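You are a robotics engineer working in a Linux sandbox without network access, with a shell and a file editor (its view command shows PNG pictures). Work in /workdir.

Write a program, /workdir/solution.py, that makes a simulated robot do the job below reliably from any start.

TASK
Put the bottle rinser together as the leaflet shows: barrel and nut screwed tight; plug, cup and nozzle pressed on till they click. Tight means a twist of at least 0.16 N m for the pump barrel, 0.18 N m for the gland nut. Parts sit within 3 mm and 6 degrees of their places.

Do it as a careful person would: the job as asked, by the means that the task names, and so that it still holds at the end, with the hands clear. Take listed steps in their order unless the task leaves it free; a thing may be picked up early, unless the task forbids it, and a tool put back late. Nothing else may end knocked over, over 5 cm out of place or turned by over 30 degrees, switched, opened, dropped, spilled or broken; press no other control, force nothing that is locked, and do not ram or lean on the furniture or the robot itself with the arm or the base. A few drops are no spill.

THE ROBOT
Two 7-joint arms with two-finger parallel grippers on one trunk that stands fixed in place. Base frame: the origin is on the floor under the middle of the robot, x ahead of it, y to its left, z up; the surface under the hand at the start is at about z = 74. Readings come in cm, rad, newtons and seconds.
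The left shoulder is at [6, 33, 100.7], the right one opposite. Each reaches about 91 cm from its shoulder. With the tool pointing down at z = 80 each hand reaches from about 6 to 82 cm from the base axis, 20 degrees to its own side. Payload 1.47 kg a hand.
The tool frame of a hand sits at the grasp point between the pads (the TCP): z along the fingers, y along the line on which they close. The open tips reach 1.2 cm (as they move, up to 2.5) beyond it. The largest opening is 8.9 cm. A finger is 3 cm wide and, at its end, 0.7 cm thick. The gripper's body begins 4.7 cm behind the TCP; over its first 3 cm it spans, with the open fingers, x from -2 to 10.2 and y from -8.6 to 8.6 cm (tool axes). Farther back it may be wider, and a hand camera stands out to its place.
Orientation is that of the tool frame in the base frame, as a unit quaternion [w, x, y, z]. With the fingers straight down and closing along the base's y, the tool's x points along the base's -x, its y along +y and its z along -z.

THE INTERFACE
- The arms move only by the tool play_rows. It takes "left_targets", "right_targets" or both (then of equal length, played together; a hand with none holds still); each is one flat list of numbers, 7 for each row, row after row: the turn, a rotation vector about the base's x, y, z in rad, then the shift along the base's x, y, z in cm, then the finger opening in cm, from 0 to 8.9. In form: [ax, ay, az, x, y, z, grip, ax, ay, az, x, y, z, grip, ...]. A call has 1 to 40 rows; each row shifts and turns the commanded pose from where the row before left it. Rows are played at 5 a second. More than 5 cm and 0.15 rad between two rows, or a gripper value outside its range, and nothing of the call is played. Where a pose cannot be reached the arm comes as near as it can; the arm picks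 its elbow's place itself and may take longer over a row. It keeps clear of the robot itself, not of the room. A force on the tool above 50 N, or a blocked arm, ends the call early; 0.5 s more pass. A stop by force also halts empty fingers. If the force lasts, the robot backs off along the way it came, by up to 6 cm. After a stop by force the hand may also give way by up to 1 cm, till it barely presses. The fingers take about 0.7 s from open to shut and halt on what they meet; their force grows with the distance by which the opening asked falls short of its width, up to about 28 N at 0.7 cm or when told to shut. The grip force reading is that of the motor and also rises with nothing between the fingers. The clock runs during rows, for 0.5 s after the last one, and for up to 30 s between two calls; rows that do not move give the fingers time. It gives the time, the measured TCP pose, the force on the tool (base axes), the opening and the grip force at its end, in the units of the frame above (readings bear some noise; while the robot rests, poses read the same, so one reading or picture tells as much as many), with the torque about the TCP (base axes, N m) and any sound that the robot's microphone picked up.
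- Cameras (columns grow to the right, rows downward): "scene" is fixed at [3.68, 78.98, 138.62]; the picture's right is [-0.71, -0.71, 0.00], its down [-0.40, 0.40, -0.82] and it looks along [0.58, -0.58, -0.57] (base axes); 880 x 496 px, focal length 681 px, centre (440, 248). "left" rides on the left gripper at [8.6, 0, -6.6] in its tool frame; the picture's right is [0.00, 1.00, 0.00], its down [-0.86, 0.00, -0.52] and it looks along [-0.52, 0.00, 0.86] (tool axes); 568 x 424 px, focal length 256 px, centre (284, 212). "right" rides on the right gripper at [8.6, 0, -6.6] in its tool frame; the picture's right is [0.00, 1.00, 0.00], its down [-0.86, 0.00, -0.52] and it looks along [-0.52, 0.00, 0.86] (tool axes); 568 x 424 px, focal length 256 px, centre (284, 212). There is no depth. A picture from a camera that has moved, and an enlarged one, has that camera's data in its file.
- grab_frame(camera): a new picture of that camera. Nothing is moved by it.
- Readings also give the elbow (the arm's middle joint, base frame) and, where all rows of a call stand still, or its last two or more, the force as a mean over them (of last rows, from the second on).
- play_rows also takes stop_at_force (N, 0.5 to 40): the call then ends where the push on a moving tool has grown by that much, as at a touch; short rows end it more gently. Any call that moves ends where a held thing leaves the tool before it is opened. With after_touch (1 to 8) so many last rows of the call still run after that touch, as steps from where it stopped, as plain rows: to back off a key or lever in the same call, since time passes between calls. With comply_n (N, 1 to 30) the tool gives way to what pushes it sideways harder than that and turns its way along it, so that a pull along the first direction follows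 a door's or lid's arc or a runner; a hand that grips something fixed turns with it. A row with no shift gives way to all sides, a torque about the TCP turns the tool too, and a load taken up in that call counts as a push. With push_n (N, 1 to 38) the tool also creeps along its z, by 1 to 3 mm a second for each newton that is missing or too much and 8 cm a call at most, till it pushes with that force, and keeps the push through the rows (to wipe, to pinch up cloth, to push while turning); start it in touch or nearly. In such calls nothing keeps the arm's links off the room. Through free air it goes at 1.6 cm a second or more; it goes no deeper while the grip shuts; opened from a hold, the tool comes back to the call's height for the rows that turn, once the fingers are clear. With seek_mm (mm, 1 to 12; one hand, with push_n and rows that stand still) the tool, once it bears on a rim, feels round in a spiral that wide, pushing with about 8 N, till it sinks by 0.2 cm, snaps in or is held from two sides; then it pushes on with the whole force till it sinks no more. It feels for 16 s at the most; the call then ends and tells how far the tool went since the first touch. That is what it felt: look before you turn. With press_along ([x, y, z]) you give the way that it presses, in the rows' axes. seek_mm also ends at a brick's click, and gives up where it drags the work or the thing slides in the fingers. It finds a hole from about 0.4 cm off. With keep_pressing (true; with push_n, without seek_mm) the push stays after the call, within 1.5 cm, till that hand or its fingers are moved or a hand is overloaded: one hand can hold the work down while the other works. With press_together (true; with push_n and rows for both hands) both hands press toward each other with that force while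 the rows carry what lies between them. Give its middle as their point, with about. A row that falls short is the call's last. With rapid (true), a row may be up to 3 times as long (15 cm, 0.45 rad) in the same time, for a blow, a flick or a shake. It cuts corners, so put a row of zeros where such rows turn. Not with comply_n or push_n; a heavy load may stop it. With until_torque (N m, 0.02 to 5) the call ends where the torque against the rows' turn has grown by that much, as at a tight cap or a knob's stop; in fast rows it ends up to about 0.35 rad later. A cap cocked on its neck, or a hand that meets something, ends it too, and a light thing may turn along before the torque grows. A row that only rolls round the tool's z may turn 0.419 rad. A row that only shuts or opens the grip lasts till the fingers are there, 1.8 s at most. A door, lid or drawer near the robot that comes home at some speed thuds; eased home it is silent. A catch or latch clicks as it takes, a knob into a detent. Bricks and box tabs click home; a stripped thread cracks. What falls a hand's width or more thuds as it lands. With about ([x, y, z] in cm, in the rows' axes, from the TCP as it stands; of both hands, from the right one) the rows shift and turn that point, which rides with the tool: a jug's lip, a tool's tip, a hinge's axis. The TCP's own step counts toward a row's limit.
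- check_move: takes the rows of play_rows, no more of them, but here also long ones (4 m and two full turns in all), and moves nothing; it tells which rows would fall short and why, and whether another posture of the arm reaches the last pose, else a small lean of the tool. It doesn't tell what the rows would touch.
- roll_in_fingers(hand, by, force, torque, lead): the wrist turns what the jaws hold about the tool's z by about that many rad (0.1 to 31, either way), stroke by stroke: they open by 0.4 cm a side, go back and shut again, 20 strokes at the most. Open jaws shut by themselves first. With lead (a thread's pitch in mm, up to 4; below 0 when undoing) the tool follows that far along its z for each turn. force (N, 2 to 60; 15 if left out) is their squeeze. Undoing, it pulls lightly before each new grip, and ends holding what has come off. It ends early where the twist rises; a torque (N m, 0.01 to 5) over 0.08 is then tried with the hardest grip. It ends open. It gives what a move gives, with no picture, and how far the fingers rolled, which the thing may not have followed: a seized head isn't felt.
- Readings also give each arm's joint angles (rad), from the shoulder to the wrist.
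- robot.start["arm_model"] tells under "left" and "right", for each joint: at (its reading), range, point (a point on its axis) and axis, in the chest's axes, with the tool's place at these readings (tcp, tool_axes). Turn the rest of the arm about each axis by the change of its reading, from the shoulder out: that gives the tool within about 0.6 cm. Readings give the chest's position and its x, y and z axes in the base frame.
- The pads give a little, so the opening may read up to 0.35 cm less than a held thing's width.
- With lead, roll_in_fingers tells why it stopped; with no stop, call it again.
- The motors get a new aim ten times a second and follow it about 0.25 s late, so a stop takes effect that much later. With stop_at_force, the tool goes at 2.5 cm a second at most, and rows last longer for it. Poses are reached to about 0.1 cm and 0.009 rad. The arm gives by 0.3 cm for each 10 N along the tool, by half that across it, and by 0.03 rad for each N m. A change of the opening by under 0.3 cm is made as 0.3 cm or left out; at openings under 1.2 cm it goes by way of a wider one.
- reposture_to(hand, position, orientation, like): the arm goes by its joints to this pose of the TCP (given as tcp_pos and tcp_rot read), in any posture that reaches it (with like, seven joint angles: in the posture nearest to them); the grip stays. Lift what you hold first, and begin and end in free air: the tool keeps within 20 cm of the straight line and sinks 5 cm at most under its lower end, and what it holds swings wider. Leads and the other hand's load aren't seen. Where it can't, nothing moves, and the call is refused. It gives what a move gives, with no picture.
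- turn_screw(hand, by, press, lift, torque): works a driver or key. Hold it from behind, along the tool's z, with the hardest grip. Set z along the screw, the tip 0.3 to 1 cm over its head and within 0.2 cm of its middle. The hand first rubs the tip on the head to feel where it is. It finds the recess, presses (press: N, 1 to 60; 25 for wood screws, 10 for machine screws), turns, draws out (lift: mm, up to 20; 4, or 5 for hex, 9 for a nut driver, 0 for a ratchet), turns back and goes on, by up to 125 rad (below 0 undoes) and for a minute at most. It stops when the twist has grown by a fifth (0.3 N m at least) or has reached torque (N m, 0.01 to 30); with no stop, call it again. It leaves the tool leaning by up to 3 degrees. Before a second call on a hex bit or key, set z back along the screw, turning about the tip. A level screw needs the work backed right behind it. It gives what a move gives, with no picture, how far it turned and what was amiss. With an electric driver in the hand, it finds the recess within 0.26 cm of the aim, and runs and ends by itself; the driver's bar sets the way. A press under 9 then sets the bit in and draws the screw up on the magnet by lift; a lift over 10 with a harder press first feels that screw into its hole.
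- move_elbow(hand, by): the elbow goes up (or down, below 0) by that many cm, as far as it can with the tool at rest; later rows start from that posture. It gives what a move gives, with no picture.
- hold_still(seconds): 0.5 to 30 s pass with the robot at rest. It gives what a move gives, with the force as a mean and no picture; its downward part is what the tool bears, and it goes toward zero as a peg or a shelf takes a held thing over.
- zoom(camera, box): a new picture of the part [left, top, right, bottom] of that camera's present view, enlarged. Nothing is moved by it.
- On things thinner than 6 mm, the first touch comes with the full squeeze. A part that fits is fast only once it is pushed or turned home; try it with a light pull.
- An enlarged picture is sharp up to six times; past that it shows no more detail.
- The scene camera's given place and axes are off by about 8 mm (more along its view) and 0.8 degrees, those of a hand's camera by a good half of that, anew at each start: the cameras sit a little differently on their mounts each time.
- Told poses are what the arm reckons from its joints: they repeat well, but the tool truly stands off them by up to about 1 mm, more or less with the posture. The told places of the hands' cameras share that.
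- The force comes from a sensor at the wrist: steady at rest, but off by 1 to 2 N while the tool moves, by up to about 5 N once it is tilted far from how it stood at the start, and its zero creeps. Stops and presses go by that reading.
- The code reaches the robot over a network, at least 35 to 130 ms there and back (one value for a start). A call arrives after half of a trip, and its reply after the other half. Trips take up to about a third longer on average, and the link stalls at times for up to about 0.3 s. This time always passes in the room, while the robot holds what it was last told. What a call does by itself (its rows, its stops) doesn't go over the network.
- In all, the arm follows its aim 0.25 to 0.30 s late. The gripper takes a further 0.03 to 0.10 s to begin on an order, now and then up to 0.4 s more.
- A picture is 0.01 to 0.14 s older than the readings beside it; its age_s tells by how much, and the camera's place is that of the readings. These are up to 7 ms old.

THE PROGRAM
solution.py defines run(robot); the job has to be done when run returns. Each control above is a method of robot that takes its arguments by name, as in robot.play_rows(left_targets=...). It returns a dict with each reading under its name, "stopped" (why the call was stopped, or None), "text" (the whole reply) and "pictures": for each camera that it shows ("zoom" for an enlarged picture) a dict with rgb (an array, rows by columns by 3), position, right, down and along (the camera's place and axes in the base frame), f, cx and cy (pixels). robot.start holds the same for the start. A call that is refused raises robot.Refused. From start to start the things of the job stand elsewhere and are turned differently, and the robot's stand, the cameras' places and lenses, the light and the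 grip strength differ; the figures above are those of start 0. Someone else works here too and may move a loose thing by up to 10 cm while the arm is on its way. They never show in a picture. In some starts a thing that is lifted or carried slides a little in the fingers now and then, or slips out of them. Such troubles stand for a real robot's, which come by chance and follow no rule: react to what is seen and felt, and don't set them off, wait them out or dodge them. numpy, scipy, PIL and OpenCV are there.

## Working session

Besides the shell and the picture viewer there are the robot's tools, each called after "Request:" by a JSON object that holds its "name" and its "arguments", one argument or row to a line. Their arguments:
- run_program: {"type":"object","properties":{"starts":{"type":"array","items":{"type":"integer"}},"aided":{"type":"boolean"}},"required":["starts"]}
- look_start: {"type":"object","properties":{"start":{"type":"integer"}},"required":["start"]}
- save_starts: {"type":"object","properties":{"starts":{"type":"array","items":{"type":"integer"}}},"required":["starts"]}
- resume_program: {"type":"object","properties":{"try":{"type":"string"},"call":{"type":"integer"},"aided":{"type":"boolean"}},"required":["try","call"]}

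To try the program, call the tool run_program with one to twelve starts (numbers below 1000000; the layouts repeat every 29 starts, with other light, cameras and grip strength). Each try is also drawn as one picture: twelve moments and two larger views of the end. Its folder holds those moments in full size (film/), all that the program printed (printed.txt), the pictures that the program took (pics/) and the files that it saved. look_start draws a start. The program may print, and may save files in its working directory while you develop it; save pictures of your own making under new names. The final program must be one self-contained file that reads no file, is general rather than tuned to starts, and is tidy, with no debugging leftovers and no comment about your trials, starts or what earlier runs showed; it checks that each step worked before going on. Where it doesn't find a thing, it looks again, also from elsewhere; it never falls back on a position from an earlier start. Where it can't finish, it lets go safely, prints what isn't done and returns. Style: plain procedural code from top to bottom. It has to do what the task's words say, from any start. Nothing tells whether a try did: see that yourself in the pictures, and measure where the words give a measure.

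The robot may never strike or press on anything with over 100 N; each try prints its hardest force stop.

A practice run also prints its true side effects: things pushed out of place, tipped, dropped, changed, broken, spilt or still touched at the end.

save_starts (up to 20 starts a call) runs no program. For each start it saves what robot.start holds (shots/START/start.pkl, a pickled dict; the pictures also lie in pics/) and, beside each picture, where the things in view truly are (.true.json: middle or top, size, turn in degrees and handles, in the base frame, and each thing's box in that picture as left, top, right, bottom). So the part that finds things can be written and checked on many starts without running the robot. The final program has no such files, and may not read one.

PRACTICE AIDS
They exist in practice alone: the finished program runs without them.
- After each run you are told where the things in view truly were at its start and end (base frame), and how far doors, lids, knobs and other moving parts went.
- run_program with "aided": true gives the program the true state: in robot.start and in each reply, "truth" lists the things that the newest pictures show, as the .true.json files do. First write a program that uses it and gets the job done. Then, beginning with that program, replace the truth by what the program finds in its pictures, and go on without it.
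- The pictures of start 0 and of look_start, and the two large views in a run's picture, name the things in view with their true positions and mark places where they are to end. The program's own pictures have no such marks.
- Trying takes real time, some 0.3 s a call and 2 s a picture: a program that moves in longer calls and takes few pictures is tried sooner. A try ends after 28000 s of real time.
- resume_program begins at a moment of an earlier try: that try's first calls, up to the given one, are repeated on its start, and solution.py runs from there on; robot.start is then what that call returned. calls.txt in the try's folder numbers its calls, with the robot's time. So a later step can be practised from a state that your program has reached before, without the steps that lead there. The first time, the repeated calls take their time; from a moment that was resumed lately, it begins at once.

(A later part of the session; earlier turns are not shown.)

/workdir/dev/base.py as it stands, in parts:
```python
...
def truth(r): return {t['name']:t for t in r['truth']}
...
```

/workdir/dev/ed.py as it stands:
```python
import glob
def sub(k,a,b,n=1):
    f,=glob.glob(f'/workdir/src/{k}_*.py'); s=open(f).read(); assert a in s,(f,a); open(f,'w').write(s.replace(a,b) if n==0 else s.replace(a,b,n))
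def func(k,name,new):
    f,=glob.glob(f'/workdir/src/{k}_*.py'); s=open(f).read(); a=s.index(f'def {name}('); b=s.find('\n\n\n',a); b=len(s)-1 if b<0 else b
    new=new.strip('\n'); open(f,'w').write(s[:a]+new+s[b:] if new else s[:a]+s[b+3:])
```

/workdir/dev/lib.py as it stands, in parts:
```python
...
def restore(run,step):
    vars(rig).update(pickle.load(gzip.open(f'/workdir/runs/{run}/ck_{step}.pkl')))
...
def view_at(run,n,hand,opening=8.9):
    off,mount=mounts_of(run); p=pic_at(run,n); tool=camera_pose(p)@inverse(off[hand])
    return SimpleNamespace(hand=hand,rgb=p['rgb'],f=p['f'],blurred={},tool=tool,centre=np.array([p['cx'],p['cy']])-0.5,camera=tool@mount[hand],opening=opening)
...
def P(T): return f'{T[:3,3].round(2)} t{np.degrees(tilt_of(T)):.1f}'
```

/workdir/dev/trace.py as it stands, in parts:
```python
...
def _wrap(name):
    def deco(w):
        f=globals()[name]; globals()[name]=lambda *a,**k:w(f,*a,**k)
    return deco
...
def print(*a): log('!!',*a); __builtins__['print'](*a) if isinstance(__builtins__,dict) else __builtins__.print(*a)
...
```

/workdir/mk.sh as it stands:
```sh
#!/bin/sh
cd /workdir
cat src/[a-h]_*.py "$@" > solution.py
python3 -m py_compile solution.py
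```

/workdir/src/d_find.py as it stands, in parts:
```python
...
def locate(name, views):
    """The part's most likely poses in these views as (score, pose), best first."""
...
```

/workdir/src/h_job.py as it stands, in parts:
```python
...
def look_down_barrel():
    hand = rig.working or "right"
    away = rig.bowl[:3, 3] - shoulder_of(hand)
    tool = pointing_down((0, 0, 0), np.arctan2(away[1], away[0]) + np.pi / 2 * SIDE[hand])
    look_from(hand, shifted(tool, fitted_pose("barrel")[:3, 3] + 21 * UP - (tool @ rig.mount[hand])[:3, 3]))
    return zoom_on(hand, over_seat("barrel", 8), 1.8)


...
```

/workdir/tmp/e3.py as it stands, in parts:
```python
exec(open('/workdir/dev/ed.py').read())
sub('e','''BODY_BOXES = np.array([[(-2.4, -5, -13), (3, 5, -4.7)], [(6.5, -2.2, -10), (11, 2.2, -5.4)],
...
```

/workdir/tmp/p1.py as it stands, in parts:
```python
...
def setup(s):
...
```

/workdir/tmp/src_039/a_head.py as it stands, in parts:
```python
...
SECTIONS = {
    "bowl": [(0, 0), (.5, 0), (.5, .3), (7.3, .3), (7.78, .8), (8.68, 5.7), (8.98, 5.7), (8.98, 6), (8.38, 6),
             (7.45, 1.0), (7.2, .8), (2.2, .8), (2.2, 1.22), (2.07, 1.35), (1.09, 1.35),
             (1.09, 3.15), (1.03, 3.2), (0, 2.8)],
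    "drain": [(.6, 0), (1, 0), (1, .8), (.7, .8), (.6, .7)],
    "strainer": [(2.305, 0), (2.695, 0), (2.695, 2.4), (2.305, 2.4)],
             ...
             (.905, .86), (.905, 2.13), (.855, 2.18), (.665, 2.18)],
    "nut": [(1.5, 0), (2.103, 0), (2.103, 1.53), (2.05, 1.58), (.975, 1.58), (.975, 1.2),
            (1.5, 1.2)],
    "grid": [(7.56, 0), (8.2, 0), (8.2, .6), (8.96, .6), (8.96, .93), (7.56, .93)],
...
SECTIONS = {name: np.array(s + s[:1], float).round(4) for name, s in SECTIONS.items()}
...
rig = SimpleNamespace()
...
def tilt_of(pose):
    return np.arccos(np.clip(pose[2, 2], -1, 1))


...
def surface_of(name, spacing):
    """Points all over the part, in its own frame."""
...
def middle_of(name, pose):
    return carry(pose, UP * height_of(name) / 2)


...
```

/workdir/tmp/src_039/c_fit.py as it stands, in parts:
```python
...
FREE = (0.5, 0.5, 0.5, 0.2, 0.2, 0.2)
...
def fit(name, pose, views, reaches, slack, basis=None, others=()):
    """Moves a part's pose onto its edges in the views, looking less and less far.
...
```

```bash
cd /workdir && cat > tmp/q8.py <<'EOF'
exec(open('/workdir/dev/lib.py').read())
exec(open('/workdir/tmp/p1.py').read().split("def desc")[0].split('\n',1)[1])
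old=SECTIONS['nut'].copy()
def sec(ro): return np.array([(1.69,0),(ro,0),(2.103,1.53),(2.05,1.58),(.975,1.58),(.975,1.23),(1.57,1.23),(1.57,.19),(1.69,0)])
for s in (0,1,2,3,5,6,7,8,9,10):
    D=setup(s); vs=D.close['nut']; out=[]
    for S in (old,sec(2.05),sec(2.075),sec(2.1)):
        SECTIONS['nut']=S; surface_of.cache_clear()
        sc,p=locate('nut',vs)[0]; q=fit('nut',p,vs,(0.1,0.05),FREE)
        out.append(f"{sc:.2f} t{np.degrees(tilt_of(p)):.0f} dz{(middle_of('nut',q)-D.truth['nut']['centre'])[2]:+.2f}")
    print(s,D.truth['nut']['tilt'],' | '.join(out))
restore('039_start30','nut')
vs=[view_at('039_start30',k,'right') for k in (768,771)]
for S in (old,sec(2.05),sec(2.075),sec(2.1)):
    SECTIONS['nut']=S; surface_of.cache_clear(); print([(round(s,2),P(p)) for s,p in locate('nut',vs)])
EOF
python3 tmp/q8.py
```

```text
0 0 0.73 t0 dz+0.00 | 0.75 t0 dz+0.00 | 0.75 t0 dz+0.00 | 0.73 t0 dz+0.00
1 0 0.67 t0 dz+0.03 | 0.70 t0 dz+0.03 | 0.69 t0 dz+0.03 | 0.67 t0 dz+0.03
2 4 0.72 t4 dz+0.02 | 0.74 t4 dz+0.02 | 0.73 t4 dz+0.02 | 0.72 t4 dz+0.02
3 21 0.65 t22 dz+0.21 | 0.70 t22 dz+0.20 | 0.68 t22 dz+0.20 | 0.65 t22 dz+0.21
5 0 0.71 t0 dz+0.01 | 0.73 t0 dz+0.01 | 0.73 t0 dz+0.01 | 0.71 t0 dz+0.01
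6 25 0.70 t25 dz+0.02 | 0.70 t25 dz+0.02 | 0.70 t25 dz+0.02 | 0.68 t25 dz+0.03
7 0 0.76 t0 dz-0.01 | 0.77 t0 dz-0.02 | 0.78 t0 dz-0.01 | 0.76 t0 dz-0.01
8 0 0.75 t0 dz-0.00 | 0.78 t0 dz-0.01 | 0.77 t0 dz-0.01 | 0.75 t0 dz-0.00
9 0 0.67 t0 dz+0.02 | 0.71 t0 dz+0.02 | 0.70 t0 dz+0.02 | 0.68 t0 dz+0.02
10 23 0.73 t23 dz-0.03 | 0.73 t23 dz-0.03 | 0.74 t23 dz-0.03 | 0.72 t23 dz-0.03
[(np.float64(0.58), '[ 44.2  -15.91  74.13] t2.1')]
[(np.float64(0.61), '[ 44.13 -15.91  75.71] t178.3')]
[(np.float64(0.6), '[ 44.13 -15.91  75.71] t178.0')]
[(np.float64(0.57), '[ 44.14 -15.91  75.7 ] t178.0')]
```

```bash
cd /workdir && cat > tmp/e4.py <<'EOF'
exec(open('/workdir/dev/ed.py').read())
sub('a','''    "nut": [(1.5, 0), (2.103, 0), (2.103, 1.53), (2.05, 1.58), (.975, 1.58), (.975, 1.2),
            (1.5, 1.2)],''','''    "nut": [(1.69, 0), (2.05, 0), (2.103, 1.53), (2.05, 1.58), (.975, 1.58), (.975, 1.23),
            (1.57, 1.23), (1.57, .19)],''')
EOF
python3 tmp/e4.py; for f in runs/03[4-9]_*/log.txt; do grep -B3 "  fell " $f | grep -v "^--" | awk -v f=$f '/INJECT/{inj=1} /fell/{ if(!inj) print f, prev, " => ", $0; inj=0} {prev=$0}' ; done | cut -c1-260; echo; grep -c "take " runs/03[7-9]_*/log.txt | awk -F: '{s+=$2} END{print s, NR}'; grep -h "heard: thud" runs/03[78]_*/log.txt | cut -c1-150
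```

```text
runs/037_start1/log.txt [1332s #873]     held nozzle gap 1.66 27.6 moved [0.00 0.00 0.00] 0.0deg agree [0.06 0.04 0.04 0.04 0.15 0.31 0.07]  =>  [1332s #873]   fell nozzle [39.97 -19.97 76.53] t0.5 loose
runs/037_start10/log.txt [479s #338]     held barrel gap 3.28 28.2 moved [0.00 0.00 0.00] 0.0deg agree [0.22 0.22 0.19 0.22 0.21 0.18 0.25]  =>  [479s #338]   fell barrel [37.02 -19.99 76.47] t0.1 loose
runs/037_start11/log.txt [123s #71] !! the left hand was stopped: stopped in row 4 (left hand): the held thing left the tool; the commanded pose is now the measured one  =>  [124s #72]   fell bowl [70.87 19.14 76.50] t0.0 loose
runs/037_start11/log.txt [704s #472] !! the right hand was stopped: stopped in row 4 (right hand): the held thing left the tool; the commanded pose is now the measured one  =>  [705s #473]   fell spring [63.59 -9.82 77.47] t0.0 loose
runs/037_start12/log.txt [254s #148] !! the left hand was stopped: stopped in row 14 (left hand): the held thing left the tool; the commanded pose is now the measured one  =>  [256s #149]   fell strainer [37.75 16.90 83.70] t7.9 loose
runs/037_start3/log.txt [125s #74] !! the left hand was stopped: stopped in row 3 (left hand): the held thing left the tool; the commanded pose is now the measured one  =>  [126s #75]   fell bowl [64.73 12.34 83.04] t0.0 loose
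runs/037_start4/log.txt [529s #357]     held barrel gap 3.28 27.6 moved [0.00 0.00 0.00] 0.0deg agree [0.15 0.19 0.12 0.12 0.09 0.06 0.19 0.17]  =>  [529s #357]   fell barrel [37.02 -19.96 76.55] t0.1 loose
runs/037_start7/log.txt [470s #324]     held barrel gap 3.32 27.8 moved [0.00 0.00 0.00] 0.0deg agree [0.12 0.12 0.15 0.12 0.10 0.09 0.12 0.16]  =>  [470s #324]   fell barrel [40.04 19.88 76.47] t0.4 loose
runs/037_start9/log.txt [374s #245]     held seal gap 0.59 25.6 moved [0.00 0.00 0.00] 0.0deg agree [0.17 0.17 0.17]  =>  [374s #245]   fell seal [40.16 -19.85 76.50] t0.2 loose
runs/038_start14/log.txt [379s #244] !! the left hand was stopped: stopped in row 3 (left hand): the held thing left the tool; the commanded pose is now the measured one  =>  [381s #245]   fell seal [64.82 34.95 83.70] t0.1 loose
runs/038_start14/log.txt [499s #323] !! the left hand was stopped: stopped in row 8 (left hand): the held thing left the tool; the commanded pose is now the measured one  =>  [501s #324]   fell seal [37.89 3.89 83.71] t9.6 loose
runs/038_start14/log.txt [673s #451]        play_rows left {'stop_at_force': 10} [39.98 20.02 84.00] stopped in row 3 (left hand): touch; the commanded pose now lies on the row's line, as far along as the tool got  =>  [673s #451]   fell barrel [40.01 19.98 77
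runs/038_start14/log.txt [870s #594]        play_rows left {'stop_at_force': 10} [39.98 19.96 82.54] stopped in row 3 (left hand): touch; the commanded pose now lies on the row's line, as far along as the tool got  =>  [870s #594]   fell barrel [39.92 19.99 76
runs/038_start14/log.txt [1027s #709]        play_rows left {'stop_at_force': 10} [39.96 19.95 82.53] stopped in row 3 (left hand): touch; the commanded pose now lies on the row's line, as far along as the tool got  =>  [1027s #709]   fell barrel [39.96 19.98 
runs/038_start14/log.txt [1082s #745]        play_rows left {'stop_at_force': 10} [39.94 20.00 82.49] stopped in row 3 (left hand): touch; the commanded pose now lies on the row's line, as far along as the tool got  =>  [1082s #745]   fell barrel [39.92 19.94 
runs/038_start3/log.txt [364s #240] !! the left hand was stopped: stopped in row 8 (left hand): the held thing left the tool; the commanded pose is now the measured one  =>  [366s #241]   fell seal [46.46 29.10 83.50] t17.7 loose
runs/039_start43/log.txt [127s #76] !! the left hand was stopped: stopped in row 3 (left hand): the held thing left the tool; the commanded pose is now the measured one  =>  [128s #77]   fell bowl [65.85 18.24 83.05] t0.0 loose

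454 30
[364s #240]        play_rows left {} [45.27 29.48 86.37] heard: thud | stopped in row 8 (left hand): the held thing left the tool
```

```bash
cd /workdir && grep -H "held .* moved" runs/03[7-9]_*/log.txt | python3 -c "
import sys,re
for l in sys.stdin:
    m=re.search(r'moved \[(\S+) (\S+) (\S+)\] (\S+)deg',l)
    if m:
        v=[float(x) for x in m.groups()]
        if max(map(abs,v[:3]))>0.25 or abs(v[3])>3: print(l[5:140].strip())
" | head -50; cat dev/trace.py | head -80
```

```text
037_start11/log.txt:[727s #490]     held spring gap 2.03 8.2 moved [0.00 0.00 0.26] -0.0deg agree [0.45 0.51 0.47 0.41 0.41]
037_start12/log.txt:[855s #574]     held spring gap 2.16 10.4 moved [0.00 -0.00 0.71] -0.0deg agree [0.38 0.40 0.43 0.41 0.38]
037_start4/log.txt:[650s #449]     held barrel gap 3.36 27.4 moved [0.01 -0.02 0.03] -7.4deg agree [0.26 0.24 0.20 0.23 0.16 0.15 0.39
037_start4/log.txt:[788s #577]     held barrel gap 3.36 27.8 moved [-0.06 -0.02 0.43] 0.0deg agree [0.27 0.54 0.57 0.25 0.30 0.31 0.33
037_start4/log.txt:[1179s #854]     held nut gap 4.04 28.1 moved [-0.00 -0.00 0.49] 0.0deg agree [0.12 0.58 0.58 0.18 0.18 0.17 0.18]
037_start4/log.txt:[1507s #1069]     held nozzle gap 1.68 27.5 moved [-0.10 0.00 -0.01] -9.1deg agree [0.20 0.11 0.04 0.05 0.39 0.12]
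037_start7/log.txt:[837s #585]     held spring gap 2.08 11.5 moved [-0.00 0.00 1.17] 0.0deg agree [0.43 0.47 0.49 0.42]
038_start14/log.txt:[420s #269]     held seal gap 0.59 27.6 moved [0.10 -0.01 -0.27] 0.0deg agree [0.51 0.37 0.67 0.27 0.26]
038_start14/log.txt:[642s #426]     held barrel gap 3.29 26.7 moved [0.01 -0.02 1.25] -0.0deg agree [0.27 0.21 0.27 0.21 0.27 0.46 0.42
038_start15/log.txt:[804s #536]     held spring gap 2.16 13.2 moved [0.00 0.00 0.45] -0.0deg agree [0.54 0.41 0.54 0.58 0.51 0.50 0.52]
038_start16/log.txt:[836s #549]     held spring gap 2.15 10.2 moved [0.00 -0.00 0.46] -0.0deg agree [0.39 0.37 0.41 0.44 0.38 0.41 0.37
038_start16/log.txt:[842s #553]     held spring gap 2.15 10.3 moved [-0.00 0.00 -0.27] -0.0deg agree [0.49 0.53 0.58 0.47 0.46 0.46 0.4
038_start18/log.txt:[362s #244]     held seal gap 0.65 27.5 moved [0.14 -0.01 -0.26] 0.0deg agree [0.29 0.53 0.53 0.17 0.13]
038_start6/log.txt:[358s #246]     held seal gap 0.6 27.0 moved [0.07 -0.00 -0.35] 0.0deg agree [0.18 0.49 0.52 0.13 0.14]
039_start29/log.txt:[361s #224]     held plug gap 1.8 27.8 moved [-0.32 0.00 0.23] 0.0deg agree [0.35 0.29 0.33 0.36 0.46 0.43 0.41 0.3
039_start30/log.txt:[1627s #1197]     held nut gap 4.2 27.8 moved [-0.07 0.00 -0.02] 8.0deg agree [0.29 0.21 0.25 0.32 0.25 0.25 0.23 0
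039_start30/log.txt:[1754s #1295]     held nut gap 4.2 28.0 moved [-0.04 0.00 -0.01] 6.3deg agree [0.33 0.23 0.23 0.25 0.21 0.22 0.31 0
039_start30/log.txt:[1826s #1347]     held nut gap 4.2 28.0 moved [0.00 -0.00 -0.04] -4.3deg agree [0.39 0.27 0.28 0.30 0.30 0.28 0.29
039_start30/log.txt:[2216s #1648]     held nut gap 4.2 27.9 moved [-0.05 -0.00 -0.02] 3.9deg agree [0.32 0.24 0.25 0.21 0.18 0.19 0.16
039_start30/log.txt:[2301s #1719]     held nut gap 4.2 28.2 moved [-0.04 0.00 -0.01] 3.3deg agree [0.39 0.24 0.25 0.26 0.22 0.22 0.22 0
039_start30/log.txt:[2799s #2112]     held nut gap 4.2 27.8 moved [-0.07 -0.01 -0.02] 8.1deg agree [0.27 0.22 0.25 0.30 0.24 0.24 0.18
039_start30/log.txt:[3076s #2318]     held nut gap 4.2 27.8 moved [-0.04 0.00 -0.01] 4.7deg agree [0.36 0.27 0.27 0.31 0.31 0.23 0.23 0
039_start32/log.txt:[231s #145]     held strainer gap 5.21 27.0 moved [0.04 -0.00 -0.36] -0.0deg agree [0.10 0.29 0.51 0.51 0.12 0.12 0
039_start36/log.txt:[414s #272]     held plug gap 1.77 28.4 moved [0.00 0.00 0.01] -5.0deg agree [0.40 0.11 0.08 0.06 0.05 0.04 0.03 0.
039_start37/log.txt:[1210s #819]     held bush gap 1.8 27.6 moved [-0.08 0.01 -0.06] 7.0deg agree [0.23 0.11 0.15 0.15 0.14 0.14 0.12 0
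039_start43/log.txt:[836s #551]     held spring gap 2.03 11.2 moved [-0.00 0.00 0.61] 0.0deg agree [0.35 0.40 0.40 0.40 0.43 0.45 0.50
039_start43/log.txt:[982s #695]     held spring gap 2.03 10.5 moved [0.00 -0.00 0.64] -0.0deg agree [0.40 0.26 0.28 0.37 0.40 0.41 0.43
039_start43/log.txt:[1608s #1116]     held grid gap 5.32 26.3 moved [0.36 0.01 0.48] 0.0deg agree [0.27 0.27 0.22 0.35 0.27 0.34 0.73 0

# ======================== development tracer
import traceback as _tb
cv2.setNumThreads(1)
_N={'rinser bowl':'bowl','strainer ring':'strainer','seal ring':'seal','valve ball':'ball','guide bush':'bush','drip grid':'grid','drain plug':'plug','pump barrel':'barrel','gland nut':'nut','bottle cup':'cup','spray nozzle':'nozzle'}
TR={}; _SH=[]; _LAST=[]; _AG=[]
def _f(x,n=2): return '['+' '.join(f'{v:.{n}f}' for v in np.ravel(x))+']'
def _P(T): return 'None' if T is None else f'{_f(T[:3,3])} t{np.degrees(tilt_of(T)):.1f}'
def _err(n,T): return f' err{_f(middle_of(n,T)-TR[n]["centre"])} tt{TR[n]["tilt"]}' if n in TR and T is not None else ''
def shot(v,items,label):
    im=overlay(v,items); im=cv2.resize(im,(378,282),interpolation=cv2.INTER_AREA); cv2.putText(im,f'{rig.ncall} {label}',(4,16),0,0.5,(255,255,0),1,cv2.LINE_AA)
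    _os.makedirs('dbg',exist_ok=True); _Im.fromarray(im).save(f'dbg/{rig.ncall:04d}_{len(_SH)%10}_{label.replace(" ","_")}.jpg',quality=85); _SH.append(0)
def _wrap(name):
    def deco(w):
        f=globals()[name]; globals()[name]=lambda *a,**k:w(f,*a,**k)
    return deco
@_wrap('call')
def _(f,control,**a):
    rig.ncall=getattr(rig,'ncall',0)+1; r=f(control,**a)
    if isinstance(r.get('truth'),list):
        for t in r['truth']: TR[_N.get(t['name'],t['name'])]=t
    h=a.get('hand') or ('left' if 'left_targets' in a else 'right' if 'right_targets' in a else None)
    ex=[l for l in r['text'].split('\n') if l.startswith(('heard','stopped')) or 'short' in l]
    if h and (ex or control=='reposture_to'): log('      ',control,h,{k:v for k,v in a.items() if k in('push_n','stop_at_force','until_torque')},_f(r[h+'_tcp_pos']),' | '.join(ex).replace('; the commanded pose is now the measured one','').replace('the force on the tool changed by as much as was asked','touch')[:200])
    return r
@_wrap('zoom_on')
def _(f,*a): v=f(*a); _LAST.append(v); del _LAST[:-6]; return v
@_wrap('agreement')
def _(f,*a): s=f(*a); _AG.append((s,a)); del _AG[:-60]; return s
@_wrap('travel')
def _(f,hand,goal,*a):
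    f(hand,goal,*a); j=posture_for(hand,goal); d=joints_of(hand)-j; e=difference(tool_pose(hand),goal)
    if abs(d[[4,6]]).max()>0.7 or np.linalg.norm(e[3:])>0.4 or np.linalg.norm(e[:3])>0.03: log('      posture',hand,_f(joints_of(hand),1),'planned',_f(j,1),'off',_f(e))
@_wrap('calibrate')
def _(f,hand,bowl,count):
    m=rig.mount[hand]
    try: b=f(hand,bowl,count)
    finally: log('  calib',hand,_f(difference(rig.mount[hand],m)*np.repeat([57.3,1],3)),'agree',_f([s for s,_ in _AG[-count:]]))
    log('    bowl',_P(b)+_err('bowl',b)); return b
@_wrap('find_parts')
def _(f,views):
    t=_tm.process_time(); f(views); log(f'  parts {_tm.process_time()-t:.0f}s',' '.join(f'{n}{_f(middle_of(n,p)[:2],0)}'+(f'!{np.linalg.norm(middle_of(n,p)-TR[n]["centre"]):.1f}' if n in TR and np.linalg.norm(middle_of(n,p)-TR[n]["centre"])>1 else '') for n,p in rig.loose.items()),'missing',[n for n in COLOURS if n not in rig.loose and n not in rig.fitted])
    _pk.dump([{**vars(v),'blurred':{}} for v in views],open(f'survey{rig.surveys}.pkl','wb')) if rig.surveys>1 else None
_LOC=[]
@_wrap('locate')
def _(f,n,vs): r=f(n,vs); _LOC[:]=[r,vs]; return r
@_wrap('look_closely')
def _(f,n,g):
    vs=f(n,g); p=rig.loose[n] if vs else None
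    log('  look',n,_P(p)+_err(n,p),'scores',_f([s for s,_ in _LOC[0][:3]]))
    for v in _LOC[1]: shot(v,[(n,p)] if vs else [],'look '+n)
    if not vs: _pk.dump([{**vars(v),'blurred':{}} for v in _LOC[1]],open(f'miss{rig.ncall}.pkl','wb'))
    return vs
@_wrap('take')
def _(f,n,hand,held,tool,views):
    log('  take',n,hand,f'pitch {pitch_of(held):.2f} lean {np.degrees(np.arccos(-tool[2,2].clip(-1,1))):.0f} roll {np.degrees(tool[2,1]):.0f} clear {clearance(tool,openings_for(n)[0],obstacles(n)):.2f}',_f(held[:3,3])); f(n,hand,held,tool,views)
@_wrap('lift_out')
def _(f,n,p): log('  lift out',n,_P(p)); f(n,p)
@_wrap('is_held')
def _(f,hand):
    n,h0=rig.held[hand]; _AG.clear()
    try: return f(hand)
    finally:
        h=rig.held[hand][1]
        if _AG: s,a=max(_AG,key=lambda x:x[0]); shot(a[2],[(n,a[1])],'held '+n)
        log('    held',n,'gap',opening_of(hand),rig.reading[hand+'_finger_force'],'moved',_f(middle_of(n,h)-middle_of(n,h0)),f'{np.degrees(pitch_of(h)-pitch_of(h0)):.1f}deg agree',_f([s for s,_ in _AG]))
@_wrap('put_down')
def _(f,hand,place): n=rig.held[hand][0]; f(hand,place); log('  put down',n,_P(rig.loose[n]),f'low {lowest_of(n,rig.loose[n]):.2f}')
@_wrap('hover')
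def _(f,hand,n):
    b=rig.bowl; _AG.clear(); f(hand,n); log('    hover',n,'bowl moved',_f((rig.bowl-b)[:2,3]),f'{_AG[-1][0]:.2f}' if _AG else '')
@_wrap('see_guide')
def _(f,hand,n):
    _AG.clear(); m=f(hand,n); rig._mid=m
    if _AG: s,a=max(_AG,key=lambda x:x[0]); shot(a[2],[(a[0],a[1],a[3])],'guide '+n); log('    guide',n,_f((m-over_seat(n,0))[:2]),_f([s for s,_ in _AG]))
    return m
@_wrap('enter')
def _(f,h,n,aside): r=f(h,n,aside); log('  enter',n,aside,r,_P(shifted(held_pose(h),-rig._mid)),'F',_f(rig.reading[h+'_mean force'],1)); return r
@_wrap('shift_seal')
def _(f,p): log('  shift seal',_P(p)); f(p); log('  shifted seal',_P(rig.loose['seal']))
```

```bash
cd /workdir && sed -n 80,140p dev/trace.py; cat > tmp/empty.py <<'EOF'

@_wrap('put_on')
def _(f,name,*a,**k):
    if name=='ball' and not getattr(rig,'_empty',0):
        rig._empty=1; v=look_down_barrel(); _pk.dump(({**vars(v),'blurred':{}},rig.bowl,rig.fitted),open('empty.pkl','wb'))
    return f(name,*a,**k)
EOF
./mk.sh dev/tools.py dev/trace.py tmp/empty.py
```

```text
def _(f,p): log('  shift seal',_P(p)); f(p); log('  shifted seal',_P(rig.loose['seal']))
@_wrap('note_fall')
def _(f,h): n=rig.held[h][0]; p=held_pose(h); f(h); log('  fell',n,_P(p),'fitted' if n in rig.fitted else 'loose')
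@_wrap('align')
def _(f,hand,goal,point,*a):
    c=rig.ncall; f(hand,goal,point,*a); e=np.linalg.norm((carry(tool_pose(hand),point)-carry(goal,point))[:2])
    if rig.ncall-c>10 or e>0.06: log('      align',(rig.ncall-c)//2,f'{e:.3f}')
@_wrap('inspect')
def _(f,n,g):
    p=f(n,g); ag=_AG[-2*len(g):]; k=int(np.argmax([ag[2*i][0]+ag[2*i+1][0] for i in range(len(g))]))
    for s,a in ag[2*k:2*k+2]: shot(a[2],[(n,a[1],a[3])],'check '+n)
    log('  inspect',n,_P(p and None if False else (None if p is None else shifted(p,-(rig.drain if n=='plug' else 0*UP)))),_f([s for s,_ in ag[2*k:2*k+2]]),'true',_f(np.array(TR[n]['centre'])-TR['bowl']['centre']+[0,0,3-height_of(n)/2],1) if n in TR and 'bowl' in TR else ''); return p
@_wrap('see_screwed')
def _(f,hand,n):
    try: f(hand,n)
    finally:
        s,a=max(_AG[-3:],key=lambda x:x[0]); log('    screwed',n,_f(rig.fitted.get(n,0)),f't{np.degrees(tilt_of(a[1])):.1f} {s:.2f}',_f(rig.bowl[:2,3])); shot(a[2],[(a[0],a[1],a[3])],'screw '+n)
_TW=[]; _TZ=[]
@_wrap('twist_on')
def _(f,*a): t=f(*a); _TW.append(t); _TZ.append(tool_pose(a[0])[2,3]); return t
@_wrap('tighten')
def _(f,*a): _TW.clear(); _TZ.clear(); t=f(*a); log('  tighten',f'{t:.2f}',_f(np.array(_TW)-_TW[0]),'z',_f(np.array(_TZ)-_TZ[0],1)); return t
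@_wrap('press')
def _(f,h,n): z=tool_pose(h)[2,3]; r=f(h,n); log('  press',r,f'{tool_pose(h)[2,3]-z:.2f}'); return r
@_wrap('shows_in_bore')
def _(f,v,n): r=f(v,n); shot(v,[],'bore '+n); _pk.dump(({**vars(v),'blurred':{}},rig.bowl),open(f'bore_{n}_{rig.ncall}.pkl','wb')); log('  bore',n,r); return r
@_wrap('find_drain')
def _(f,views): f(views); log('  drain',_f(rig.drain),f'{np.linalg.norm(rig.drain):.2f}',_f([s for s,_ in _AG[-2:]]))
def print(*a): log('!!',*a); __builtins__['print'](*a) if isinstance(__builtins__,dict) else __builtins__.print(*a)
_SKIP=('robot','reading','ncall')
@_wrap('persist')
def _(f,step,*a):
    log('==',step.__name__,*a,f'cpu {_tm.process_time():.0f}')
    if a and step is not park: _pk.dump({k:(v.astype(np.float16) if k=='ground' and False else v) for k,v in vars(rig).items() if k not in('robot',) and k!='reading'}|{'reading':{k:v for k,v in rig.reading.items() if k!='pictures'}},__import__('gzip').open(f'ck_{a[0]}.pkl','wb',1))
    return f(step,*a)
_run=run
def run(robot):
    try:
        if globals().get('RESUME'):
            d,n=RESUME; vars(rig).update(_pk.load(__import__('gzip').open(f'/workdir/runs/{d}/ck_{n}.pkl'))); rig.robot=robot
            steps=list(STEPS)[[s for s,_ in STEPS].index(n):]
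            for s,fn in steps:
                if not persist(fn,s) or s==globals().get('UNTIL'): break
        else: _run(robot)
    except Exception: log('CRASH',_tb.format_exc()); raise
    log('END',f'cpu {_tm.process_time():.0f}')
@_wrap('has_caught')
def _(f,h,n): _AG.clear(); r=f(h,n); log('  caught',n,r,_f([s for s,_ in _AG]),_f([a[1][2,3] for _,a in _AG])); return r
```

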